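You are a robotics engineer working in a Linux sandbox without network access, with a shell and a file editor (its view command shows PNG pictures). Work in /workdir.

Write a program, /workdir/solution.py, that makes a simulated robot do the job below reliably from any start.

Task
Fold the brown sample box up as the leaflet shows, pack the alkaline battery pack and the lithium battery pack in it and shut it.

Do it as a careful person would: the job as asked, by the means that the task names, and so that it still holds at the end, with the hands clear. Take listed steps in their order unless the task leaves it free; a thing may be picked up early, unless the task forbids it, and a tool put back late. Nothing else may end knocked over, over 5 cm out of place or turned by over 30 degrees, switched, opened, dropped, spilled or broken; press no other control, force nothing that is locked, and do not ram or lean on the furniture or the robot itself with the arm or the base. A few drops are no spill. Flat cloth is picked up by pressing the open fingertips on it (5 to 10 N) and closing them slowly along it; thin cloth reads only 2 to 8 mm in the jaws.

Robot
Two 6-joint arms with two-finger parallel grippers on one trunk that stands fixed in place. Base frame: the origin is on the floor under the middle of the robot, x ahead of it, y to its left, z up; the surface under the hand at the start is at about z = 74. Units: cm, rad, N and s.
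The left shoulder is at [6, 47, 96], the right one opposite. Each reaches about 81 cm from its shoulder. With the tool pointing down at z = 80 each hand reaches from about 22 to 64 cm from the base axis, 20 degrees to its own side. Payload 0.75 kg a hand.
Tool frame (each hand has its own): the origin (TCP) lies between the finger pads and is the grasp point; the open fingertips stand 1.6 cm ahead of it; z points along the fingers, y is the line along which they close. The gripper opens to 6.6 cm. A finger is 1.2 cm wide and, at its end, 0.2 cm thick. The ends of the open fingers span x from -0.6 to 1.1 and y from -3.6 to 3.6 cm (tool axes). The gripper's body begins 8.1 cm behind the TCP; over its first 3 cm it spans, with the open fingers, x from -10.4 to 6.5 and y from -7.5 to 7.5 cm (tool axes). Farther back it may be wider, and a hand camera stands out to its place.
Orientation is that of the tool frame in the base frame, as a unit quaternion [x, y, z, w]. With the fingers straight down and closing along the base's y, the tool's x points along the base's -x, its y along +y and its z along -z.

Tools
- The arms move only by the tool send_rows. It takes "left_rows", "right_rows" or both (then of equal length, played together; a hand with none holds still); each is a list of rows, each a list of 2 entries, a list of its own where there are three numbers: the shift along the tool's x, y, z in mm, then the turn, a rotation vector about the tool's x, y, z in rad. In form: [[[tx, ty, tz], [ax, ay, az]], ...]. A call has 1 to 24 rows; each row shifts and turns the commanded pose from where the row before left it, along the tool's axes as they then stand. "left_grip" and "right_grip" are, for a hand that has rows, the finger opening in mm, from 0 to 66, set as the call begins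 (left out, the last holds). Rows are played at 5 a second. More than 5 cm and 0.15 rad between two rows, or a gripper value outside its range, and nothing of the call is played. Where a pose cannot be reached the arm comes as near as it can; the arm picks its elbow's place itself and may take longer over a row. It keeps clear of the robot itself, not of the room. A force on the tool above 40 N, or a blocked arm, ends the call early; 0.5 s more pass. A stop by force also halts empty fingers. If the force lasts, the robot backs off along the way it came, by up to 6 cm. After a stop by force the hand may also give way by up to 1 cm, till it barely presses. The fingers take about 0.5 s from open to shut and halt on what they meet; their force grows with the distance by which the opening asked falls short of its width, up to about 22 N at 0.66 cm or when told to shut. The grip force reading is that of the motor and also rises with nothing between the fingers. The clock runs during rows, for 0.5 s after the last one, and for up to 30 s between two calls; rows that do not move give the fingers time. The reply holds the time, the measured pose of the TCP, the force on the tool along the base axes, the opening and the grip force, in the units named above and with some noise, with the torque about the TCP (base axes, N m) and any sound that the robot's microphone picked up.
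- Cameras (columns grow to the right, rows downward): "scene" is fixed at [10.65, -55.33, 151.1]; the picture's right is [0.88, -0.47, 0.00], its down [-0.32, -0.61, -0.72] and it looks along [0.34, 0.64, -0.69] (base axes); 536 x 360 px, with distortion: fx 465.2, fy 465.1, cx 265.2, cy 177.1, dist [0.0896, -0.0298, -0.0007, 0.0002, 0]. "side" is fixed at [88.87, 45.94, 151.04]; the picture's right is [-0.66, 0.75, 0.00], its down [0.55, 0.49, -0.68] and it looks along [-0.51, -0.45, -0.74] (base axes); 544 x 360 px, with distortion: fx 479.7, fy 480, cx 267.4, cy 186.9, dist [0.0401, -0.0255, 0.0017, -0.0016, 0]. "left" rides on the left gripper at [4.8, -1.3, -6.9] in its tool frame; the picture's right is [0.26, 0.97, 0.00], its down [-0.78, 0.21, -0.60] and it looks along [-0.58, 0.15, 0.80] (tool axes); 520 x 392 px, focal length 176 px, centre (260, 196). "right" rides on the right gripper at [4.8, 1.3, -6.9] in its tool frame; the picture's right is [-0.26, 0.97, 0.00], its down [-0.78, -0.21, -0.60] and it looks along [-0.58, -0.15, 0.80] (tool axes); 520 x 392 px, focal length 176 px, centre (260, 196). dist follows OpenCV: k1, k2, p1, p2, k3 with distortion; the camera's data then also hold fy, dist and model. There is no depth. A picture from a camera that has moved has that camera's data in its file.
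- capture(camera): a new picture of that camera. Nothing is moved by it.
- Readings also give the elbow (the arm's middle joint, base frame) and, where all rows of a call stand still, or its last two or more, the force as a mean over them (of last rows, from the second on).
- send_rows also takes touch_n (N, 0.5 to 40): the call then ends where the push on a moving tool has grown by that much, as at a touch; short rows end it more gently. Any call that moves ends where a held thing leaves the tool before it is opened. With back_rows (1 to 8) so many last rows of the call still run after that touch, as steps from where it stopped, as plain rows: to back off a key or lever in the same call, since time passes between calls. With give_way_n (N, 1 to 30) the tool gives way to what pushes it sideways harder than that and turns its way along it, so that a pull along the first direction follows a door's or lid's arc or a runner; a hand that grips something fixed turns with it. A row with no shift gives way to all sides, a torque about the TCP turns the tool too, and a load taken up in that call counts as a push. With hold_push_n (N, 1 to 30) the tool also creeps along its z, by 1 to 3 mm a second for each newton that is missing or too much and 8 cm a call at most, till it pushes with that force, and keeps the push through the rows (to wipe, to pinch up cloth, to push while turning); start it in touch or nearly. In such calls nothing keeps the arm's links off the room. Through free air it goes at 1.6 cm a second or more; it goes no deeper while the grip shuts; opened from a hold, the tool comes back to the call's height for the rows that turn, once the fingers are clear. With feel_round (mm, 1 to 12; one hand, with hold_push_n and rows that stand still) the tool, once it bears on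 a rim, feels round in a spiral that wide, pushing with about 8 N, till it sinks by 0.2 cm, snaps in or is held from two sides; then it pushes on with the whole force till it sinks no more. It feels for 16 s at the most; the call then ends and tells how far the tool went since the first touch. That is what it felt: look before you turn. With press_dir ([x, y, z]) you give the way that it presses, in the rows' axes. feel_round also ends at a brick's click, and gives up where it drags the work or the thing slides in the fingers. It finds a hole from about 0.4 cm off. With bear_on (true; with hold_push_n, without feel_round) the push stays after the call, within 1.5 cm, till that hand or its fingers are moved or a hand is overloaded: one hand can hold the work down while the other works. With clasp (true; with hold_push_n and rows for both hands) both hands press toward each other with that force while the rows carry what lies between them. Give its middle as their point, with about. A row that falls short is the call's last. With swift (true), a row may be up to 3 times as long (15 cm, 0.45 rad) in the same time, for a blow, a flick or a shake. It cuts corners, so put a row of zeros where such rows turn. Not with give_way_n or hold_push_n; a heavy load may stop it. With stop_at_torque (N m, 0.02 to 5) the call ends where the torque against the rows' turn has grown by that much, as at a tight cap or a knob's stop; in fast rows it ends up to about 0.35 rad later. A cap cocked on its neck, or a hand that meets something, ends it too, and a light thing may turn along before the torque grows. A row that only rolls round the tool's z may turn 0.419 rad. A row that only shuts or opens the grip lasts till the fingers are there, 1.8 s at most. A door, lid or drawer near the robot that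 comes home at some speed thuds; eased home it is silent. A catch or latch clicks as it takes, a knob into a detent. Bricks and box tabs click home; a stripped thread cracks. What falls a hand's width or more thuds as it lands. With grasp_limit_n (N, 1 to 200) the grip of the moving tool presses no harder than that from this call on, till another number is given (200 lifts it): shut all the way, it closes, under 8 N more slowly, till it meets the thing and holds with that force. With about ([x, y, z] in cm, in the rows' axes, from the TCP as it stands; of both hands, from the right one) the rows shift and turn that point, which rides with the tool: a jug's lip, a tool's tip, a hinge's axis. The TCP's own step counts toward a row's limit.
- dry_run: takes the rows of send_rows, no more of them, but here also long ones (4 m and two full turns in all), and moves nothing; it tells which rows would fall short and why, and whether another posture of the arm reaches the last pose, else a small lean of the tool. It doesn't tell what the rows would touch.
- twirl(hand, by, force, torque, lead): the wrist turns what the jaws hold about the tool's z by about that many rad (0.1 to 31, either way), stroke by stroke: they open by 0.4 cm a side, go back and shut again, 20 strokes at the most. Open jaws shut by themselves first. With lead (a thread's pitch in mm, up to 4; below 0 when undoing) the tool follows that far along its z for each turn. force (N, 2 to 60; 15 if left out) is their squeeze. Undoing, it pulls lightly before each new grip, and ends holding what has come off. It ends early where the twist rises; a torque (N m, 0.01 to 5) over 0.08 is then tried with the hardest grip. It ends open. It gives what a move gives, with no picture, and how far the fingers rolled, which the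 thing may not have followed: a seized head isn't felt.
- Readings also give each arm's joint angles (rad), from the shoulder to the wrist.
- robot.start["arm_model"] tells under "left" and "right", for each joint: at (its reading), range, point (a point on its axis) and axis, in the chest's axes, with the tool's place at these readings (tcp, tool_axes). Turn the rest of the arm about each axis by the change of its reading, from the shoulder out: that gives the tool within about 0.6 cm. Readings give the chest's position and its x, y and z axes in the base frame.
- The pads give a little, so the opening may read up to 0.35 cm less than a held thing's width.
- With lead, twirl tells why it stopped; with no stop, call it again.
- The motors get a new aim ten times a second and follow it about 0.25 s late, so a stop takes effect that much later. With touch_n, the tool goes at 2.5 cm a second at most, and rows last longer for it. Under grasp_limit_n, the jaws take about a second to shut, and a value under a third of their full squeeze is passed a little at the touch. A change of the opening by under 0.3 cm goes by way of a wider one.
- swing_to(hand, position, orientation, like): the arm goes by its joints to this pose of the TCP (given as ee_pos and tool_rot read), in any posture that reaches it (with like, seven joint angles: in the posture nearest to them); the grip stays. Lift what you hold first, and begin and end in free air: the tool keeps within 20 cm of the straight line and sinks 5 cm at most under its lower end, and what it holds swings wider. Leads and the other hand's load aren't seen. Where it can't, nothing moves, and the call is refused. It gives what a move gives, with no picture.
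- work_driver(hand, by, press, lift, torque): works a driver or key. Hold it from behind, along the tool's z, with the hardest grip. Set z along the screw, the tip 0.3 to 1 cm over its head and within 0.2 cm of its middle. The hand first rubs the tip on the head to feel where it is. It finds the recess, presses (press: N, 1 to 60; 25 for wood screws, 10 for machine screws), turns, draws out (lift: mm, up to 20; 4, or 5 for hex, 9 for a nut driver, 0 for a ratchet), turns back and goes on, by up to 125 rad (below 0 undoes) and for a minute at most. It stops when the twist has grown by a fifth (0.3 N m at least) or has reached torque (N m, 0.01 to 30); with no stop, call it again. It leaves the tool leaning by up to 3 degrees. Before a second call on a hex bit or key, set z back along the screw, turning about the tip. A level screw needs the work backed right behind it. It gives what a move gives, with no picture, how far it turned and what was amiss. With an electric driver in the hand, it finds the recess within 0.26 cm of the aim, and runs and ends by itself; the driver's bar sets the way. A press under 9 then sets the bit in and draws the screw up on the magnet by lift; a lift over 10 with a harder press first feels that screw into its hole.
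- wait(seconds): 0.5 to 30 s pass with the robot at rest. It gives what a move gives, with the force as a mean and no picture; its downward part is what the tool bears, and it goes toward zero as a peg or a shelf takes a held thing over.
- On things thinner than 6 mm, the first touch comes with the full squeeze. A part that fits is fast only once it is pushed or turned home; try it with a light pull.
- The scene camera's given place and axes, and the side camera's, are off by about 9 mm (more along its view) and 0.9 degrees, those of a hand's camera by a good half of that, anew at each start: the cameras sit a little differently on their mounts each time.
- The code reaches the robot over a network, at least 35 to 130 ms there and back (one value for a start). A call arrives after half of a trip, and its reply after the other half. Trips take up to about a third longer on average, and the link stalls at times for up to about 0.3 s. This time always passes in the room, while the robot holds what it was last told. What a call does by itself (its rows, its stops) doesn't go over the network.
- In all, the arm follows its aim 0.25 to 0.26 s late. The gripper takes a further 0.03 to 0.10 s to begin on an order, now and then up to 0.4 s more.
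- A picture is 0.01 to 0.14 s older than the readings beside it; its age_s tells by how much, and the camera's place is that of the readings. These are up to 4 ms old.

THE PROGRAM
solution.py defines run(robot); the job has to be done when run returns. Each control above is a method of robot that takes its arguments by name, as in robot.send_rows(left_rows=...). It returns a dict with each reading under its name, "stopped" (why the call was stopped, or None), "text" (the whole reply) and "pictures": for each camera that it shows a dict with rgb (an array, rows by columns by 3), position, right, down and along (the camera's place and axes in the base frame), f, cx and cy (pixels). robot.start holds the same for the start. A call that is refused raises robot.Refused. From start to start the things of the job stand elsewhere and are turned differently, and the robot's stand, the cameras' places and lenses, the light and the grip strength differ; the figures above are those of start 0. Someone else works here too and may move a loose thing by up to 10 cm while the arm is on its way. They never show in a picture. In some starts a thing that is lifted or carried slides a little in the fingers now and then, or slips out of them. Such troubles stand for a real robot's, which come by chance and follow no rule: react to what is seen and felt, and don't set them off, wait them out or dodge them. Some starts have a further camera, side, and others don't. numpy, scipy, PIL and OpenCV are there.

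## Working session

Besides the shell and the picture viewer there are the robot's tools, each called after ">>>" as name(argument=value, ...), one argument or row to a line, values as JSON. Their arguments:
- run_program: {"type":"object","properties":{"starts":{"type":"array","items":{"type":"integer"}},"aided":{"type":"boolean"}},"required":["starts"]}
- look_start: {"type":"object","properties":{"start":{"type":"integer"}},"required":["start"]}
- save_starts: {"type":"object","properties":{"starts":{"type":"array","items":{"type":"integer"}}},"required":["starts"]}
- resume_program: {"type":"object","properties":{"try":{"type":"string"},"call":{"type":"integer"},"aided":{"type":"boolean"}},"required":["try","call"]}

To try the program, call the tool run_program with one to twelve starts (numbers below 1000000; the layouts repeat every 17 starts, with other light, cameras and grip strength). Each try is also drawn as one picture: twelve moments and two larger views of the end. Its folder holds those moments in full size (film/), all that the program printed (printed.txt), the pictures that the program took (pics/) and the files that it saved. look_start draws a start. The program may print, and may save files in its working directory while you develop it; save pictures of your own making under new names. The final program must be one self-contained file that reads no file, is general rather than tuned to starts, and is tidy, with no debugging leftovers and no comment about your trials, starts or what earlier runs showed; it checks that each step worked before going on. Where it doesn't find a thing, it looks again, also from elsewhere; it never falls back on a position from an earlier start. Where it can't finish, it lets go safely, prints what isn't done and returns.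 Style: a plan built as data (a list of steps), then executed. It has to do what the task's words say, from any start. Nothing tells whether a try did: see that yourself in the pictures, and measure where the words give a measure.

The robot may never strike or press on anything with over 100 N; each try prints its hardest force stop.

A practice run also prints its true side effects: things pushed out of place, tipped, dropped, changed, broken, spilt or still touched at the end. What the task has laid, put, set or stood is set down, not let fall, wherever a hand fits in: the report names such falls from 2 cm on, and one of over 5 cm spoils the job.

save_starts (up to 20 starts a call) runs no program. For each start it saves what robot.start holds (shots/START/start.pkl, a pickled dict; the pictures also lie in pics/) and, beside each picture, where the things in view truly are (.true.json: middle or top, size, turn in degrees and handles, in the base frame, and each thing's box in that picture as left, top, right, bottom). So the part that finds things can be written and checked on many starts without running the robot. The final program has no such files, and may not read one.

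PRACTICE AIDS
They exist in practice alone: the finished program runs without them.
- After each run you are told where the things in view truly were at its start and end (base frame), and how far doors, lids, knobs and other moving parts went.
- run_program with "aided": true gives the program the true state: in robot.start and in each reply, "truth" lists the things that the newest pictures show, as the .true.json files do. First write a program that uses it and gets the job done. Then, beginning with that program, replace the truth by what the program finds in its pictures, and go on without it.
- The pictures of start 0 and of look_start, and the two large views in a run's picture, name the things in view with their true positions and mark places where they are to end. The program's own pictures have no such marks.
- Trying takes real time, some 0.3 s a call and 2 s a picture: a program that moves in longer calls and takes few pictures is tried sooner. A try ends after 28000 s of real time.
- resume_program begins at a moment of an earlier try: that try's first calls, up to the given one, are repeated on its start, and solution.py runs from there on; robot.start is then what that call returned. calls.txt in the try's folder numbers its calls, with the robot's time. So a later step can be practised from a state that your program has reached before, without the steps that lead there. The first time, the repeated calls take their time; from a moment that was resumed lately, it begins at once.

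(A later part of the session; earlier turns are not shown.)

View /workdir/runs/062_start130/film.png

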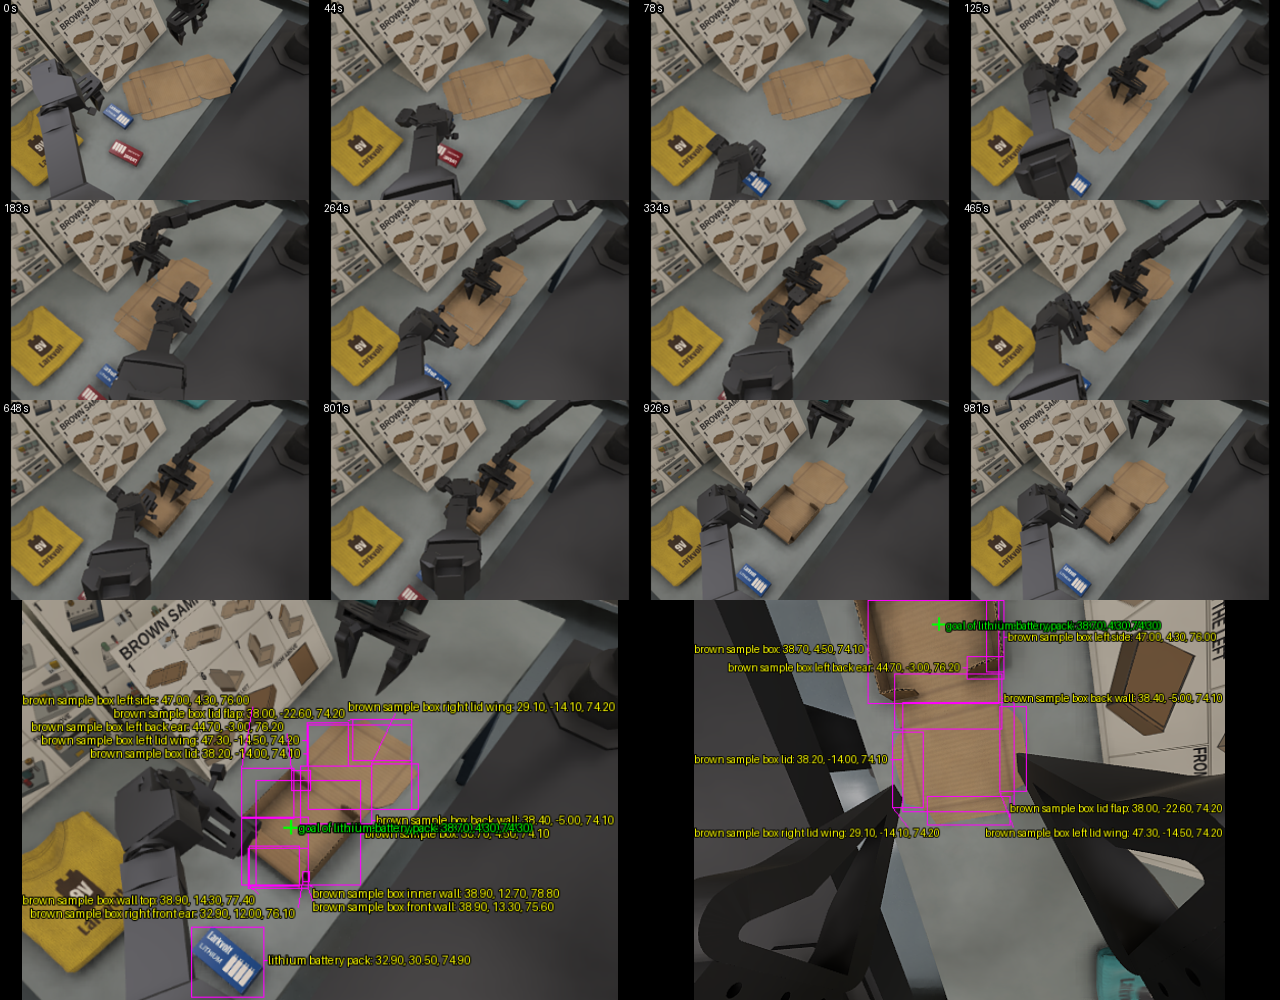

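```bash
cd /workdir/dev; cat h_steps.py
```

```text
# ---------------------------------------------------------------- folding

ROLL, SPRUNG, LATCHED = ("front", "top", "inner"), (52, 55, 63), (89, 80, 99)
LID, SHUT = ("back", "lid", "flap"), (88, 92, 86)
BACKING = Stance(EY, -45, width=4.0)
FLAT, NEAR, FAR, FRONT, BACK = 0, 1, -1, -1, 1
SIDE_WIDTH, LID_LENGTH = 3.75, FLAP_Y - LID_Y
BENCH = 38.0    # this far ahead of the robot both hands reach all round the box


def rolled(angle):
    """The way that a panel of the front wall's roll points when it has turned by this angle in all."""
    return sind(angle) * EZ - cosd(angle) * EY


def on_roll(angles, along):
    """The point on the inner wall's middle line that lies so far beyond its crease."""
    front, top, inner = np.cumsum(angles)
    return hinge_point("front") + WALL * rolled(front) + (TOP_Y - INNER_Y) * rolled(top) + along * rolled(inner)


def on_lid(back, lid, along, flap=0.0, down=0.0):
    """A point on the lid's outer face, so far from its hinge, or from there so far down the flap."""
    poses = panel_poses({"back": back, "lid": lid, "flap": flap})
    return apply(poses["flap" if down else "lid"], (0, LID_Y + along + down, 0))


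class Folding(Hands):
    """The steps at the card. Each makes one attempt and then looks what has come of it."""

    seated, lid_set = False, 0

    def measure_room(self):
        """The blank as it lies shows where the table is free: how far ahead it is laid out, and its sides are worked."""
        farthest = apply(self.world.box(), EDGE_POINTS)[:, 0].max()
        self.room = {FLAT: np.clip(farthest - 14, 36.8, 39.4), NEAR: np.clip(farthest - 9.5, 39.3, 41),
                     FAR: np.clip(farthest - 14, 36.8, BENCH)}

    def named(self, part, s, *end):
        """The hinge of a part that the box has on its near and on its far side."""
        return (part, s * int(self.near[0]), *end)

    def angle(self, hinge):
        return self.world.angles()[hinge]

    def varied(self, *values):
        return values[self.attempt % len(values)]

    def stands(self, least, *parts):
        """Whether these parts together have turned far enough; after each attempt a little less will do."""
        total = sum(self.angle(part if part in PANELS and isinstance(part, str) else self.named(*part)) for part in parts)
        return total >= least * (1 - 0.025 * self.attempt)

    def lies_at_bench(self):
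        miss = gap(self.world.box(), self.bench(self.room[FLAT]))
        return np.linalg.norm(miss[:2]) < 1.8 and abs(miss[5]) < 0.06

    def bring(self):
        """Draw the box to its place with a fingertip of each hand."""
        goal, presses = self.bench(self.room[FLAT]), dict.fromkeys(HANDS, 8.0)
        spots = {hand: min((np.array([x, y, CARD]) for x in (0, -5, 5)),
                           key=lambda spot: max(abs(apply(self.world.box(), spot)[0] - BENCH), 6))
                 for hand, y in ((self.bow, -10 if self.angle("front") < 10 else -1), (self.stern, 19))}
        for hand in sorted(HANDS, key=lambda hand: hand not in self.holding):
            self.follow(hand, *self.rise(hand, 9),
                        self.touch(hand, apply(self.world.box(), spots[hand] + 8 * EZ), 4.0, by_joints=True), width=0)
            self.look(hand)
        start = self.world.box()
        self.rig.move({hand: [self.touch(hand, apply(start, spot + EZ), 2.0), self.touch(hand, apply(start, spot), 0.5),
                              self.touch(hand, apply(start, spot), 0.5, -presses[hand] * EZ)]
                       for hand, spot in spots.items()})
        miss = gap(start, goal)
        count = int(np.linalg.norm(miss[:2]) + 25 * abs(miss[5])) // 5 + 1
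        for shares in np.linspace(0, 1, 5 * count + 1)[1:].reshape(count, 5):
            presses = {hand: press - 0.7 * max(self.rig.reply[hand + "_ft_force"][2] - 18, 0)
                       for hand, press in presses.items()}
            self.rig.move({hand: [self.touch(hand, apply(blend(start, goal, share), spot), 5.0,
                                             4 * unit(apply(goal, spot) - apply(start, spot)) - presses[hand] * EZ)
                                  for share in shares] for hand, spot in spots.items()})
        self.rig.move({hand: self.rise(hand, 9) for hand in HANDS})
        self.world.place_box(*goal[:2, 3], rotvec_of(goal[:3, :3])[2], 1.0, 0.05)
        self.look(self.bow)
        self.look(self.stern)

    def pin(self, hand, y, room=BENCH):
        """Hold the floor down and draw the box to where the other hand has room."""
        self.hold(hand, 0, y, width=4.5, surface=CARD + PACK[2] * (len(self.world.stowed) == 2))
        self.slide(hand, room)

    def loosen(self, s):
        """Pin a side and tilt the rest up from it: with that leverage friction is enough."""
        side = self.named("side", s)
        station, room = -2.0 * s, self.room[FLAT] if s == NEAR else BENCH + 0.5
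        lever = Lever(side, -2 * SIDE_X - SIDE_WIDTH, station)
        stance = Stance(-EY, -28, 7 * lever.out, 5.0 if s == NEAR else 6.6, lever.out)
        self.stand_aside(self.bow, -14)
        self.pin(self.stern, 5.0, room)
        self.approach(self.bow, stance, lever, 0)
        self.hold(self.stern, (SIDE_X + 0.95) * side[1], station, width=0)
        self.hoped = {side: 20}
        self.stroke(self.bow, stance, lever, 0, 48, [(0, self.varied(10, 11, 12.5, 9, 11))], 3)
        self.follow(self.stern, *self.rise(self.stern, 9))
        self.check(self.bow, -14)

    def stand_up(self, s):
        """Overfold a side, so that its crease takes a set, and let it spring back upright. That splays its ears."""
        side = self.named("side", s)
        lever, top = Lever(side, SIDE_WIDTH, -3.2), 148 - 2 * s + self.varied(0, 5, 10, 10)
        self.hoped = {side: 87, **{self.named("ear", s, e): -22 for e in (FRONT, BACK)}}
        self.stand_aside(self.bow, -14)
        self.pin(self.stern, 2.5, self.room[s])
        stance = Stance(-EY, -25, 10 * lever.out, 6.3 if s == NEAR else 4.5, lever.out)
        self.approach(self.bow, stance, lever, self.angle(side))
        self.stroke(self.bow, stance, lever, self.angle(side), top, [(30, 9), (60, 0)], 5)
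        self.check(self.bow, -14)
        self.world.expect(self.named("ear", s, BACK), self.angle(self.named("ear", s, FRONT)), 5)

    def turn_ear(self, s, e):
        """Push an ear round, low down so that its side does not tip in."""
        ear, side, out = self.named("ear", s, e), self.named("side", s), s * self.near
        hand = self.bow if e == FRONT else self.stern
        stance = Stance(e * EY, -25, 7 * out, 4.5, out)

        def ray(angle):
            return cosd(angle) * e * EY - sind(angle) * out

        def tip(angle, height=0.75):
            return (SIDE_X + 0.1) * out + e * EAR_Y * EY + height * EZ + 3.3 * ray(angle - 4 - 10 * abs(sind(angle)))

        self.hoped = {ear: 88, side: 78}
        self.stand_aside(hand, 14 * e)
        self.pin(self.other(hand), -2.5 * e, self.room[s])
        start, top = self.angle(ear), self.varied(140, 145, 150, 150)
        first = start - 30 if start > 15 else min(start - 30, -50)
        self.come(hand, stance, tip(first, 6))
        self.look(hand)
        self.follow(hand, self.aim(stance, tip(first), 1.5),
                    *[self.aim(stance, tip(a), 0.7, 2 * ray(a + 90)) for a in np.arange(top, start, -15)[::-1]])
        self.rig.wait(5)
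        self.follow(hand, *[self.aim(stance, tip(a)) for a in (top - 20, 100, 70)], self.aim(stance, tip(60, 7), 2.0))
        self.check(hand, 14 * e)

    def square_side(self, s):
        """Turning the ears leaves a side leaning out; push it upright again."""
        lever = Lever(self.named("side", s), SIDE_WIDTH, -3.2)
        stance, reach = Stance(-EY, -25, 10 * lever.out, 4.5, lever.out), 0.1 - 0.2 * self.attempt
        self.hoped = {lever.hinge: 86}
        self.stand_aside(self.bow, -14)
        self.pin(self.stern, 2.5)
        self.come(self.bow, stance, lever.pivot + 2.5 * lever.out + 5.5 * EZ)
        self.look(self.bow)
        path = (2.2, 2.7, 2.0, 0), (reach, 2.7, 0.6, 2), (reach, 2.7, 0.6, 2), (1.6, 2.7, 0.8, 0), (1.6, 6.5, 2.0, 0)
        self.follow(self.bow, *[self.aim(stance, lever.pivot + out * lever.out + up * EZ, pace, -push * lever.out)
                                for out, up, pace, push in path])
        self.check(self.bow, -14)

    def lever_up(self, e):
        """Pin the front or back wall by its crease and tilt the tray up from it by one of its sides."""
        hand, wall, aside = (self.bow, "front", (-14, 10)) if e == FRONT else (self.stern, "back", (30, 18))
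        lifter, top = self.other(hand), (40 if e == FRONT else 32) + 3 * self.attempt
        stance = Stance(self.inward[lifter], 47 if e == FRONT else 37, width=2.8)
        spot = SIDE_X * self.near - 2.0 * e * EY + 1.8 * EZ

        def grip(angle, force=0.0):
            tilted = about(hinge_point(wall), -np.radians(angle) * PANELS[wall][2])
            return self.aim_at(tilted @ stance.tool_at(spot), 1.0, force * tilted[:3, 2])

        self.hoped = {wall: 0.63 * (top - 12)}
        self.stand_aside(lifter, -14 * e)
        self.hold(hand, 0, e * (END_Y + 1.1), width=2.4, back=38)
        self.slide(hand, BENCH)
        self.come(lifter, stance, spot - 4.5 * stance.rot[:, 2])
        self.look(lifter)
        self.follow(lifter, grip(0))
        self.follow(lifter, *[grip(0)] * 4, width=0)
        self.follow(lifter, *[grip(angle, 3) for angle in np.linspace(0, top, 6)[1:]])
        self.rig.wait(5)
        self.follow(lifter, grip(0.6 * top))
        self.stand_aside(hand, *aside)
        self.follow(lifter, grip(0.3 * top), grip(0))
        self.follow(lifter, *[grip(0)] * 3, self.aim(stance, spot - 4.5 * stance.rot[:, 2], 1.5), width=2.4)
        self.check(hand, *aside)

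    def raise_front(self):
        """Get a finger under the end of the roll and fold the front wall up with it."""
        lever = Lever("front", 7.77)
        stance = Stance(self.near, 0, 20 * lever.out, 4.5, lever.out)
        self.hoped = {"front": 45, "top": 0, "inner": 0}
        self.stand_aside(self.bow, -14)
        self.hold(self.stern, 0, 4.0, width=4.0, back=30)
        self.slide(self.stern, BENCH)
        self.approach(self.bow, stance, lever, self.angle("front"))
        self.stroke(self.bow, stance, lever, self.angle("front"), 92, [(30, 4), (60, 0)], 5)
        self.check(self.bow, -14)

    def front_raised(self):
        return self.stands(38, "front") or self.stands(30, "top", "inner")

    def roll_angles(self):
        return np.array([self.angle(hinge) for hinge in ROLL])

    def crimp_top(self):
        """Grip the inner wall and bend the roll's top at the fingertips, so that rolling will not load the ears."""
        hand, start, goal = self.bow, self.roll_angles(), np.array([18, 92 + 5 * self.attempt, 7])

        def grip(angles, back=0.0, force=0.0, pace=1.0):
            return self.aim(Stance(self.near, 0, (max(sum(angles), 60) - 90) * EY), on_roll(angles, back - 0.5), pace,
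                            -force * rolled(angles[0] + 90))

        self.hoped = {"front": 30, "top": 52, "inner": 0}
        self.hold(self.stern, 0, 5.5, width=4.0, back=35)
        self.come(hand, Stance(self.near, 0, (max(sum(start), 60) - 90) * EY, 3.6), on_roll(start, 5.5))
        self.look(hand)
        self.follow(hand, grip(start))
        self.follow(hand, *[grip(start)] * 4, width=0)
        self.braced(hand, grip(0.7 * start + 0.3 * goal, force=3.5), grip(goal, force=5))
        self.rig.wait(5)
        rest = np.array([22, 0.63 * (goal[1] - 10), 0])
        self.braced(hand, grip(rest))
        self.follow(hand, *[grip(rest)] * 3, grip(rest, 6.0, pace=2.0), width=3.4)
        self.check(hand, -14, spread=5)

    def set_front(self):
        """Crimping has drawn the front wall down; fold it up again."""
        lever = Lever("front", 4.0)
        stance = Stance(self.near, 0, 15 * lever.out, 6.0, lever.out)
        overhang = max(lever.edge(self.angle("front"))[1] - on_roll(self.roll_angles(), 3.7)[1], 0)
        self.hoped = {"front": 50}
        self.stand_aside(self.bow, -14)
        self.hold(self.stern, 0, 5.5, width=4.0, back=35)
        self.approach(self.bow, stance, lever, self.angle("front"), overhang)
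        self.stroke(self.bow, stance, lever, self.angle("front"), self.varied(84, 89, 94), [(30, 7), (60, 0)], 5, overhang)
        self.check(self.bow, -14)

    def lock_front(self):
        """One finger rolls the inner wall over while the other backs the front wall; then they squeeze its tabs home."""
        hand, start, clicks = self.bow, self.roll_angles(), self.rig.clicks
        rolling, away = Stance(self.near, 0, -42 * EY, 3.1, EY), -rolled(sum(start) + 90)
        first, curled = on_roll(start, 2.4) + 0.15 * away, 0.8 * self.stands(90, "top", "inner")

        def astride(lean, outer, width, z, down, inward, pace=0.4):
            return self.aim(Stance(self.near, 0, -lean * EY, width, -EY), (0, outer, z), pace, inward * EY - down * EZ)

        def squeeze(width, z, down, force=200):
            aim = astride(0, -7.7 if width else -7.45, width, z, down, 0)
            self.rig.move({hand: [aim] * 5}, {hand: width}, grasp_limit_n=force)

        self.hoped = dict(zip(ROLL, SPRUNG))
        self.hold(self.stern, 0, 5.5, width=4.0, back=35)
        self.come(hand, rolling, first + 1.8 * away + 2 * EZ, 11)
        self.look(hand)
        self.braced(hand, self.aim(rolling, first + 1.5 * away), self.aim(rolling, first, 0.6),
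                    astride(42, -9.0, 3.1, 2.85 - curled, 1, 4, 0.6))
        self.braced(hand, astride(42, -8.3, 3.1, 2.8 - curled, 1, 4))
        self.braced(hand, astride(25, -8.25, 3.1, 2.9 - curled, 5, 2, 0.6))
        self.braced(hand, astride(10, -8.15, 3.1, 2.6 - curled / 2, 9, 1, 0.6))
        self.braced(hand, astride(0, -8.1, 3.1, 1.9, 10, 1, 0.6))
        for width, z in ((2.2, 1.2), (1.5, 0.8), (0, 0.6)):
            squeeze(width, z, 7)
        self.rig.wait(4)
        for _ in range(5):
            if self.rig.clicks > clicks:
                break
            for width, z, down, force in ((1.4, 0.6, 4, 200), (1.4, 1.7, 0, 200), (0, 1.7, 0, 200),
                                          (0, 0.6, 14, 9), (0, 0.6, 10, 200)):
                squeeze(width, z, down, force)
            self.rig.wait(2)
        self.follow(hand, Aim(self.rig.tool(hand), 1.0), Aim(pose(0.3 * EZ) @ self.rig.tool(hand), 1.0))
        self.follow(hand, *[Aim(self.rig.tool(hand))] * 3, width=3.0)
        self.follow(hand, *self.rise(hand, 7))
        for hinge, angle in zip(ROLL, LATCHED if self.rig.clicks > clicks else SPRUNG):
            self.world.expect(hinge, angle, 3)
        self.hoped = dict(zip(ROLL, LATCHED))
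        self.check(hand, -14, spread=3)
        self.seated = False

    def front_locked(self):
        return self.angle("front") > 78 and sum(self.roll_angles()) > 245

    def press_roll(self):
        """Press the locked roll down square, which seats its tabs."""
        stance = Stance(EY, width=3.0)
        self.hoped = dict.fromkeys([*ROLL, ("side", 1), ("side", -1)], 90)
        self.stand_aside(self.stern, 30, 20)
        self.come(self.bow, stance, (0, -7.0, 5.5))
        self.look(self.bow)
        self.follow(self.bow, self.aim(stance, (0, -7.0, 4.2), 1.0), self.aim(stance, (0, -7.0, 4.1), 0.5, -22 * EZ))
        self.rig.wait(2)
        self.follow(self.bow, *self.rise(self.bow, 9))
        self.check(self.bow, -14, spread=2)
        self.seated = True

    def roll_seated(self):
        return self.seated and self.front_locked()

    def lid_slope(self):
        return self.angle("back") + self.angle("lid")

    def lid_edge(self):
        return apply(panel_poses(self.world.angles())["flap"], (0, 28.5, CARD / 2))

    def lid_lifted(self):
        return self.lid_edge()[2] > 2.0

    def raise_back(self):
        """Get a finger under the lid's end and fold the back wall up with it."""
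        hand, stance, lever = self.stern, Stance(self.near, 0, 40 * EY, 5.5, EY), Lever("back", 18.2)
        self.hoped = {"back": 28, "lid": 8, "flap": 0}
        self.stand_aside(hand, 30)
        self.pin(self.bow, 2.0)
        self.come(hand, stance, self.lid_edge() + 2.5 * EY + 3 * EZ)
        self.look(hand)
        _, y, z = self.lid_edge()
        low = max(z - 2.2, 0.3)
        self.follow(hand, self.aim(stance, (0, y + 1.5, low), 1.5), self.aim(stance, (0, y - 1.6, low), 1.0))
        self.braced(hand, *[self.aim(stance, lever.edge(a), 2.0, 1.5 * lever.ray(a + 90))
                            for a in np.linspace(np.degrees(np.arcsin(low / lever.length)) + 5, 100, 10)])
        self.rig.wait(6)
        self.braced(hand, *[self.aim(stance, lever.edge(a)) for a in (80, 60, 40, 22)],
                    self.aim(stance, lever.edge(22) + 4.5 * EY), self.aim(stance, lever.edge(22) + 5 * EY + 9 * EZ))
        self.check(hand, 30, 20)

    def twist_wing(self, s):
        """Grip a wing by its end and roll the hand about its crease, slanting so that the inner finger clears the lid.

        The lid is raised meanwhile where the wrist would else have to pass through its straight posture."""
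        hand, wing, top = self.stern, self.named("wing", s), self.varied(160, 164, 168, 168)

        def lid(rise):
            return panel_poses({"back": self.angle("back") + rise, "lid": self.angle("lid")})["lid"]

        def grip(angle, off=0.0, pace=1.0, raised=True):
            steep = raised * (s == FAR) * (62 - self.lid_slope())
            place = lid(np.interp(angle, (start + 10, max(start + 50, 110)), (0, steep)))
            along, ray = place[:3, 1], cosd(angle) * wing[1] * EX + sind(angle) * place[:3, 2]
            slant = np.interp(angle, (60, 140), (14, 42))
            ahead = -cosd(slant) * along - sind(slant) * ray
            tip = apply(place, (wing[1] * WING_X, 23.0, CARD / 2)) + 2.1 * ray + 0.6 * ahead + off * along
            return self.aim_at(pointing(tip, ahead, s * ray), pace, by_joints=off > 8)

        self.hoped = {wing: 88, "back": self.angle("back") + 3, "flap": self.angle("flap") - 3}
        self.pin(self.bow, 2.0, self.room[s] - 2.2 * (s == FAR))
        start = self.angle(wing)
        self.follow(hand, *self.rise(hand, 12), grip(start, 10, 3.0))
        self.follow(hand, grip(start, 7.5, 3.0), width=2.6, free=True)
        self.look(hand)
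        start = self.angle(wing)
        self.follow(hand, grip(start, 4, 3.0), grip(start))
        self.follow(hand, *[grip(start)] * 4, width=0)
        self.braced(hand, *[grip(a) for a in np.linspace(start, top - 20, 8)[1:]])
        self.braced(hand, grip(top - 10))
        self.braced(hand, grip(top))
        self.rig.wait(5)
        self.braced(hand, *[grip(a) for a in np.linspace(top, 100, 5)[1:]], grip(90, raised=False))
        tool, way = self.rig.tool(hand), (self.world.box() @ lid(0))[:3, 1]
        self.follow(hand, *[Aim(tool)] * 3, Aim(pose(4 * way) @ tool, 1.5), Aim(pose(7 * way) @ tool), width=1.8)
        self.check(hand, 30, 20)

    def crimp_flap(self):
        """Grip the flap and bend it over at the fingertips. The spring that is left in it will hold the lid shut."""
        hand, lever = self.stern, Lever("back", FLAP_Y - END_Y)
        start = self.lid_slope()
        slope = max(start + self.angle("flap"), 45)

        def grip(angle, slope, along=0.5, force=0.0):
            return self.aim(Stance(self.near, 0, (90 - slope) * EY), self.flap_crease(angle) + along * lever.ray(slope), 1.5,
                            -force * lever.ray(angle + 90))

        self.hoped = {"flap": 60, "back": 20, "lid": 4}
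        self.pin(self.bow, 2.0)
        self.come(hand, Stance(self.near, 0, (90 - slope) * EY, 4.5),
                  self.flap_crease(start) + 4.5 * lever.ray(slope - 8), 14)
        self.look(hand)
        self.follow(hand, grip(start, slope))
        self.follow(hand, *[grip(start, slope)] * 4, width=0)
        self.braced(hand, grip(start, slope + 20, force=1.5), grip(18, 125 + 5 * self.attempt, force=1.5))
        self.rig.wait(5)
        self.braced(hand, grip(25, 86))
        self.follow(hand, *[grip(25, 86)] * 3, grip(25, 86, 5.0), width=4)
        self.check(hand, 30, 20)

    def flap_crease(self, slope):
        """Where the flap's crease is when the back wall has turned so far that the lid slopes by this angle."""
        lid = self.angle("lid")
        return apply(panel_poses({"back": slope - lid, "lid": lid})["lid"], hinge_point("flap"))

    def lid_down(self):
        return self.lid_slope() > 167

    def lid_home(self):
        return self.lid_slope() > 177 - self.attempt

    def shut(self):
        self.expect_lid_shut(20)
        if self.lower_lid():
            self.expect_lid_shut(36)
            if self.tuck_flap():
                self.press_home()
        self.check_lid()

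    def shut_tight(self):
        """Press a lid that has crept up down again."""
        self.come(self.stern, BACKING, (0, END_Y + 3, 3), 10)
        self.come(self.bow, self.on_top(5.2), on_lid(90, 90, 13) + 4 * EZ)
        self.look(self.bow)
        self.press_home()
        self.check_lid()

    def expect_lid_shut(self, lid_set):
        """A lid that does not stay shut springs back as far as its crease has taken a set."""
        self.lid_set = max(self.lid_set, lid_set)
        self.hoped, self.feared = dict(zip(LID, SHUT)), [dict(zip(LID, (52, self.lid_set, 62)))]

    def check_lid(self):
        self.let_go()
        self.stand_aside(self.stern, 16, 20)
        self.check(self.bow, -14, 16, spread=4)

    def hold_by_roll(self):
        """Hold the box by the top of its front wall, and draw it to its place."""
        self.hold(self.bow, 0, -7.2, width=4.0, back=38, surface=WALL + CARD)
        self.slide(self.bow, BENCH)

    def lower_lid(self):
        """Get the fingertips under the lid's end and push it over. Tells whether its wings went between the sides."""
        hand, stance = self.stern, Stance(EY, -60, width=4.0)
        self.stand_aside(hand, 30, 20)
        self.hold_by_roll()
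        back, lid = self.angle("back"), self.angle("lid")

        def tip(back, lid):
            slope = back + lid
            return (on_lid(back, lid, LID_LENGTH) - 3.2 * rolled(180 - max(slope, 48))
                    - np.interp(slope, (70, 110), (1.3, 0)) * EZ)

        def push(back, lid, pace, force):
            return self.aim(stance, tip(back, lid), pace, force * rolled(90 - back - lid))

        self.come(hand, stance, tip(back, lid) + 6 * EY + 2 * EZ, 12)
        self.follow(hand, self.aim(stance, tip(back, lid) + 4 * EY - 0.7 * EZ),
                    self.aim(stance, tip(back, lid) - 0.7 * EZ, 1.5))
        self.braced(hand, *[push(a, lid, 2.0, 1.5) for a in np.linspace(back, 90, 7)[1:]],
                    *[push(90, a, 2.0, 2) for a in np.linspace(lid, 38, 4)[1:]])
        for angle in (46, 53, 60):
            self.braced(hand, push(90, angle, 0.7, 3))
            if np.linalg.norm(self.where(hand, stance) - tip(90, angle)) > 1.3:
                return False
        self.rig.wait(4)
        self.world.expect("back", 90, 2)
        self.world.expect("lid", 61, 4)
        return True

    def behind(self, gap, force=0.0, pace=0.6):
        return self.aim(BACKING, (0, END_Y + CARD + gap, 2.8), pace, -force * EY)

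    def on_top(self, width):
        """One fingertip on the lid, the other clear of the front wall."""
        return Stance(self.near, 0, -5 * EY, width, EY)

    def tuck_flap(self):
        """Cradle the lid's front edge, push the flap in against the other hand and lead it down behind the front wall.

        Tells whether it went down; a flap that lands on the wall is lifted and pushed in farther."""
        hand, stance = self.bow, Stance(self.near, 0, -17 * EY, 3.4, -EY)

        def spot(lid, flap):
            return on_lid(90, lid, LID_LENGTH, flap, 1.5)

        def cradle(lid, flap, force, pace=0.5, shift=NONE):
            return self.aim(stance, spot(lid, flap) + shift, pace, force * EY - 2 * EZ * (force > 0))

        self.follow(hand, self.aim(*self.holding.pop(hand), 1.0), self.aim(Stance(EY, 40, width=4.0), (0, -13.5, 6), 1.5))
        self.follow(hand, self.aim(stance, (0, -13.5, 12), by_joints=True), width=3.4, free=True)
        self.look(hand)
        flap = self.angle("flap")
        self.follow(hand, cradle(61, flap, 0, 2.0, 1.5 * EZ - 0.6 * EY), cradle(66, flap, 0))
        self.follow(self.stern, *self.rise(self.stern, 11), self.aim(BACKING, (0, 11, 8)),
                    self.behind(1.6, pace=3.0), self.behind(0))
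        for force in (2, 4, 6):
            self.rig.move({hand: [cradle(67, 85, force - 0.5), cradle(70, 104, force)],
                           self.stern: [self.behind(0, 1 + force)]})
            self.follow(hand, cradle(80, 102, force))
            self.follow(hand, self.aim(self.on_top(3.4), on_lid(90, 82, 11.4), 0.4, -2 * EZ))
            if self.where(hand, self.on_top(3.4))[2] < on_lid(90, 82, 11.4)[2] + 0.7:
                self.follow(hand, self.aim(self.on_top(3.4), on_lid(90, 82, 12.9), 0.5, -2 * EZ))
                self.follow(hand, self.aim(self.on_top(5.2), on_lid(90, 84, 13), 0.5, -2 * EZ), width=5.2)
                return True
            self.follow(hand, cradle(66, 80, 0))
        return False

    def press_home(self):
        """Hold the lid down and the back wall upright till their creases have given."""
        self.expect_lid_shut(52)
        self.rig.move({self.bow: [self.aim(self.on_top(5.2), on_lid(90, 90, 13), 0.5, -8 * EZ)],
                       self.stern: [self.behind(0, 4)]})
        self.rig.wait(30)
        self.follow(self.bow, *self.rise(self.bow, 10))
        self.follow(self.stern, self.behind(0, 1, 0.1), self.behind(1, pace=0.15), self.behind(3, pace=1.0))

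    def let_go(self):
        """Open the fingers a little and back both hands off, first along their fingers and then up."""
        for hand in sorted(HANDS, key=lambda hand: hand in self.holding):
            tool = self.rig.tool(hand)
            if hand not in self.holding and tool[2, 3] < TABLE_Z + 18:
                self.follow(hand, *[Aim(tool)] * 3, Aim(tool @ pose(-5 * EZ), 1.5),
                            width=min(self.rig.widths[hand] + 1.2, 6.6))
            if aims := self.rise(hand, 12):
                self.follow(hand, *aims)
```

```bash
cd /workdir/dev; cat j_plan.py; ls ../runs/062_start130 ../runs/062_start130/pics | head -150
```

```text
# ---------------------------------------------------------------- the job

class Job(Packing):

    def survey(self):
        """Learn how the hand cameras sit, and find the box and the packs; from other places too if need be."""
        rig, world, calibrated = self.rig, self.world, set()
        views = [rig.view(camera, rig.robot.start) for camera in (*world.fixed, *HANDS)]
        for hand in HANDS:
            rig.swing(hand, rig.tool(hand))
        for x, y in ((40, 22), (34, 14), (46, 30), (None, None)):
            calibrated |= {view.camera for view in views[-2:]
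                           if view.camera not in calibrated and calibrate_mount(world, view)}
            if (len(calibrated) == 2 or x is None) and find_box(world, views, np.radians(np.arange(0, 360, 4.0))):
                break
            if x is None:
                raise Failed("the box is not to be seen")
            self.lookout("left", x, y)
            self.lookout("right", x, -y)
            views = self.all_views()
        self.share_out()
        self.measure_room()
        for colour in SLOT:
            place = find_pack(world, views, colour)
            if place is None:
                self.search_pack(colour)
            else:
                world.packs[colour] = place

    def make_way(self):
        """Take the right hand out of the left one's way."""
        self.lookout("right", 38, -28)

    def release(self):
        """Set down what the left hand carries, and take both hands off the box."""
        if self.rig.carrying and self.has_pack():
            self.lower(0)
            self.let_off()
        self.rig.carrying = False
        self.let_go()

    def recover(self):
        """After a move that went wrong: let go, and see where everything is now."""
        self.release()
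        for hand in HANDS:
            self.rig.swing(hand, self.rig.tool(hand))
        yaws = self.world.part("box")[5] + np.radians(np.arange(-60, 61, 4.0))
        for x, y in ((40, 16), (34, 24), (46, 12)):
            self.lookout("left", x, y)
            self.lookout("right", x, -y)
            views = self.all_views()
            if self.take_in(views[::-1], self.outcomes(MANY_SHARES), 4.0) or find_box(self.world, views, yaws):
                break
        else:
            raise Failed("the box is not to be seen")
        self.hoped, self.feared = {}, []
        for colour in () if self.lid_down() else SLOT:
            place = find_pack(self.world, views, colour)
            if place is not None and np.linalg.norm(gap(place, self.world.packs[colour])[:2]) > 2:
                self.world.packs[colour] = place
                self.world.stowed.pop(colour, None)


class Step:
    """One line of the plan: what to do, as (method, *arguments), and the check that tells that it is done.

    After an attempt that did not do it, the plan is taken up again so many steps back."""

    def __init__(self, words, action, check, attempts=4, back=0):
        self.words, self.action, self.check, self.attempts, self.back = words, action, check, attempts, back


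def make_plan():
    def side(s):
        return "near" if s == NEAR else "far"

    plan = [Step("move the packs out of the way", (Job.park,), (Job.both_parked,), 7),
            Step("draw the blank within reach", (Job.bring,), (Job.lies_at_bench,), 5)]
    plan += [Step(f"lift the {side(s)} side off the table", (Job.loosen, s), (Job.stands, 12, ("side", s)), 6)
             for s in (NEAR, FAR)]
    plan += [Step(f"fold the {side(s)} side up", (Job.stand_up, s), (Job.stands, 79, ("side", s)), back=back)
             for s, back in ((FAR, 1), (NEAR, 0))]
    plan += [Step(f"turn the {side(s)} {'front' if e == FRONT else 'back'} ear in", (Job.turn_ear, s, e),
                  (Job.stands, 75, ("ear", s, e))) for s, e in ((NEAR, FRONT), (NEAR, BACK), (FAR, BACK), (FAR, FRONT))]
    plan += [Step(f"set the {side(s)} side upright", (Job.square_side, s), (Job.stands, 82, ("side", s)))
             for s in (NEAR, FAR)]
    plan += [Step("lift the front wall off the table", (Job.lever_up, FRONT), (Job.stands, 12, "front")),
             Step("fold the front wall up", (Job.raise_front,), (Job.front_raised,), back=1),
             Step("crease the front wall's top", (Job.crimp_top,), (Job.stands, 45, "top", "inner")),
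             Step("fold the front wall up again", (Job.set_front,), (Job.stands, 40, "front"), back=2),
             Step("roll the inner wall over the ears till its tabs click", (Job.lock_front,), (Job.front_locked,), back=6),
             Step("lift the lid off the table", (Job.lever_up, BACK), (Job.lid_lifted,)),
             Step("fold the back wall up with the lid", (Job.raise_back,), (Job.stands, 30, "back", "lid"), back=1),
             Step("press the front wall's roll down square", (Job.press_roll,), (Job.roll_seated,), back=3)]
    plan += [Step(f"fold the {side(s)} wing in", (Job.twist_wing, s), (Job.stands, 82, ("wing", s))) for s in (NEAR, FAR)]
    plan += [Step("fold the flap", (Job.crimp_flap,), (Job.stands, 48, "flap")),
             Step("pack the alkaline battery pack", (Job.pack_in, ALKALINE), (Job.packed, ALKALINE), 6),
             Step("pack the lithium battery pack", (Job.pack_in, LITHIUM), (Job.packed, LITHIUM), 6),
             Step("shut the lid and tuck its flap in", (Job.shut,), (Job.lid_down,), back=5),
             Step("press the lid home", (Job.shut_tight,), (Job.lid_home,), 4, back=1)]
    return plan


def insist(action):
    """Do something that may safely be done again, and once more if a move in it is stopped."""
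    try:
        action()
    except Failed:
        action()


def execute(job, plan, todo):
    """Work through the plan; todo always lists the steps that are still to be done."""
    attempts, index = [0] * len(plan), 0
    while index < len(plan):
        step, todo[:] = plan[index], [step.words for step in plan[index:]]
        job.attempt = attempts[index]
        if step.check[0](job, *step.check[1:]):
            index += 1
            continue
        if attempts[index] == step.attempts:
            raise Failed(f"{step.attempts} attempts were in vain")
        attempts[index] += 1
        try:
            step.action[0](job, *step.action[1:])
        except Failed as trouble:
            print(f"{step.words}: {trouble}")
            insist(job.recover)
        if not step.check[0](job, *step.check[1:]):
            index -= step.back
    todo.clear()


def run(robot):
    job, plan = Job(Rig(robot)), make_plan()
    todo = [step.words for step in plan]
    try:
        job.survey()
        insist(job.make_way)
        execute(job, plan, todo)
        print("The box is folded, packed and shut.")
    except Failed as trouble:
        print(f"Stopped: {trouble}. Not done: {'; '.join(todo)}.")
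        try:
            insist(job.release)
        except Failed as trouble:
            print(f"The hands could not be taken clear: {trouble}.")
../runs/062_start130:
calls.txt
film
film.png
pics
printed.txt
solution.py

../runs/062_start130/pics:
000_left.json
000_left.png
000_right.json
000_right.png
000_scene.json
000_scene.png
000_side.json
000_side.png
007_left.json
007_left.png
009_left.json
009_left.png
022_scene.json
022_scene.png
023_side.json
023_side.png
024_left.json
024_left.png
025_right.json
025_right.png
029_left.json
029_left.png
031_left.json
031_left.png
036_left.json
036_left.png
038_left.json
038_left.png
047_left.json
047_left.png
050_left.json
050_left.png
053_left.json
053_left.png
057_left.json
057_left.png
060_left.json
060_left.png
068_left.json
068_left.png
070_left.json
070_left.png
073_right.json
073_right.png
084_left.json
084_left.png
085_right.json
085_right.png
093_right.json
093_right.png
098_left.json
098_left.png
101_right.json
101_right.png
112_left.json
112_left.png
116_left.json
116_left.png
117_right.json
117_right.png
121_right.json
121_right.png
128_left.json
128_left.png
132_right.json
132_right.png
141_left.json
141_left.png
146_left.json
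146_left.png
147_right.json
147_right.png
151_right.json
151_right.png
155_left.json
155_left.png
164_left.json
164_left.png
168_left.json
168_left.png
169_right.json
169_right.png
175_left.json
175_left.png
184_left.json
184_left.png
188_left.json
188_left.png
189_right.json
189_right.png
195_left.json
195_left.png
201_left.json
201_left.png
205_left.json
205_left.png
206_right.json
206_right.png
212_left.json
212_left.png
216_right.json
216_right.png
222_right.json
222_right.png
226_right.json
226_right.png
227_left.json
227_left.png
233_right.json
233_right.png
239_right.json
239_right.png
243_right.json
243_right.png
244_left.json
244_left.png
249_right.json
249_right.png
255_left.json
255_left.png
260_left.json
260_left.png
265_left.json
265_left.png
266_right.json
266_right.png
270_left.json
270_left.png
272_left.json
272_left.png
277_left.json
277_left.png
278_right.json
278_right.png
281_left.json
281_left.png
283_left.json
283_left.png
288_left.json
288_left.png
289_right.json
```

```bash
cd /workdir/runs/062_start130; sed -n 290,470p calls.txt | cut -c1-170; ls pics | grep png | sed -n '75,140p' | tr '\n' ' '; cat /workdir/dev/mont.py
```

```text
290 608.0 s send_rows
291 608.1 s capture
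292 610.8 s send_rows
293 612.3 s send_rows
294 615.1 s send_rows
295 620.8 s wait
296 623.0 s send_rows
297 625.3 s send_rows
298 625.4 s capture
299 629.1 s send_rows
300 629.9 s send_rows
301 630.0 s capture
302 630.2 s capture
303 637.3 s send_rows
304 638.6 s send_rows
305 638.7 s capture
306 641.2 s send_rows
307 642.9 s send_rows
308 648.4 s send_rows
309 651.0 s send_rows
310 656.7 s wait
311 662.1 s send_rows
312 662.2 s capture
313 667.8 s send_rows
314 668.6 s send_rows
315 668.7 s capture
316 668.9 s capture
317 678.0 s send_rows
318 679.1 s send_rows
319 679.2 s capture
320 682.3 s send_rows
321 683.4 s send_rows
322 685.2 s send_rows
323 686.8 s send_rows
324 688.6 s send_rows
325 689.9 s send_rows
326 691.3 s send_rows
327 692.6 s send_rows
328 694.7 s send_rows
329 696.3 s send_rows
330 701.0 s wait
331 703.0 s send_rows
332 705.0 s send_rows
333 706.7 s send_rows
334 709.0 s send_rows
335 710.8 s send_rows
336 713.4 s wait
337 715.4 s send_rows
338 718.2 s send_rows
339 720.1 s send_rows
340 722.5 s send_rows
341 724.4 s send_rows
342 727.0 s wait
343 729.0 s send_rows
344 731.1 s send_rows
345 732.7 s send_rows
346 735.0 s send_rows
347 736.9 s send_rows
348 739.5 s wait
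349 741.6 s send_rows
350 743.8 s send_rows
351 745.7 s send_rows
352 747.9 s send_rows
353 749.8 s send_rows
354 752.4 s wait
355 754.4 s send_rows
356 756.5 s send_rows
357 758.1 s send_rows
358 760.4 s send_rows
359 762.0 s send_rows
360 764.6 s wait
361 766.1 s send_rows
362 767.3 s send_rows
363 768.8 s send_rows
364 768.9 s capture
365 773.4 s send_rows
366 774.2 s send_rows
367 774.4 s capture
368 774.6 s capture
369 783.3 s send_rows
370 784.8 s send_rows
371 784.9 s capture
372 787.6 s send_rows
373 789.5 s send_rows
374 791.3 s send_rows
375 793.2 s send_rows
376 794.8 s send_rows
377 797.9 s send_rows
378 800.6 s send_rows
379 803.2 s send_rows
380 807.8 s wait
381 809.9 s send_rows
382 812.2 s send_rows
383 814.9 s send_rows
384 817.7 s send_rows
385 819.7 s send_rows
386 822.4 s wait
387 824.2 s send_rows
388 826.3 s send_rows
389 828.7 s send_rows
390 831.4 s send_rows
391 833.2 s send_rows
392 835.8 s wait
393 837.7 s send_rows
394 839.9 s send_rows
395 842.4 s send_rows
396 845.0 s send_rows
397 846.6 s send_rows
398 849.2 s wait
399 851.1 s send_rows
400 853.1 s send_rows
401 855.4 s send_rows
402 857.8 s send_rows
403 859.5 s send_rows
404 862.1 s wait
405 863.9 s send_rows
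406 866.1 s send_rows
407 868.2 s send_rows
408 870.5 s send_rows
409 872.3 s send_rows
410 874.9 s wait
411 876.4 s send_rows
412 877.6 s send_rows
413 879.0 s send_rows
414 879.1 s capture
415 883.7 s send_rows
416 884.6 s send_rows
417 884.7 s capture
418 884.9 s capture
419 897.4 s send_rows
420 899.0 s send_rows
421 899.1 s capture
422 901.8 s send_rows
423 903.6 s send_rows
424 905.5 s send_rows
425 907.3 s send_rows
426 908.9 s send_rows
427 911.5 s send_rows
428 913.5 s send_rows
429 914.8 s send_rows
430 916.8 s send_rows
431 917.7 s swing_to
432 918.5 s swing_to
433 923.9 s send_rows
434 925.7 s send_rows
435 925.8 s capture
436 926.0 s capture
437 926.2 s capture
438 926.4 s capture
439 945.7 s send_rows
440 946.7 s send_rows
441 946.8 s capture
442 949.6 s send_rows
443 954.1 s send_rows
444 955.4 s send_rows
445 955.5 s capture
446 957.9 s send_rows
447 959.4 s send_rows
448 961.4 s send_rows
449 963.0 s send_rows
450 964.4 s send_rows
451 966.6 s send_rows
452 968.6 s send_rows
453 969.8 s send_rows
454 971.9 s send_rows
455 972.8 s swing_to
456 973.6 s swing_to
457 978.9 s send_rows
458 980.7 s send_rows
459 980.8 s capture
460 981.0 s capture
461 981.1 s capture
462 981.3 s capture
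310_left.png 311_right.png 314_right.png 318_left.png 325_left.png 326_left.png 327_right.png 330_right.png 334_left.png 342_left.png 345_left.png 346_right.png 349_left.png 357_left.png 360_left.png 361_right.png 364_left.png 412_left.png 415_left.png 416_right.png 419_left.png 464_left.png 467_left.png 468_right.png 472_left.png 486_scene.png 487_side.png 488_left.png 489_right.png 492_right.png 496_left.png 511_scene.png 512_side.png 513_left.png 514_right.png import sys,cv2,numpy as np,glob,os
# usage: mont.py run scale cols names...
run=glob.glob(f'/workdir/runs/{sys.argv[1]}*')[0]; sc=float(sys.argv[2]); cols=int(sys.argv[3])
names=sys.argv[4:] or sorted(os.path.basename(f)[:-4] for f in glob.glob(run+'/pics/*.png') if not os.path.basename(f).startswith('000'))
ims=[]
for n in names:
    for f in sorted(glob.glob(f'{run}/pics/{n}*.png') or glob.glob(f'{run}/{n}*.png')):
        im=cv2.imread(f); c=np.zeros((392,560,3),np.uint8); h,w=min(392,im.shape[0]),min(560,im.shape[1]); c[:h,:w]=im[:h,:w]
        c=cv2.resize(c,None,fx=sc,fy=sc,interpolation=cv2.INTER_CUBIC if sc>1 else cv2.INTER_AREA)
        c=(255*(c/255.)**0.8).astype(np.uint8)
        cv2.putText(c,os.path.basename(f)[:-4],(4,14),0,.5,(0,255,255),1); ims.append(c)
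while len(ims)%cols: ims.append(np.zeros_like(ims[0]))
cv2.imwrite('/workdir/v/a.png',np.vstack([np.hstack(ims[i:i+cols]) for i in range(0,len(ims),cols)]))
```

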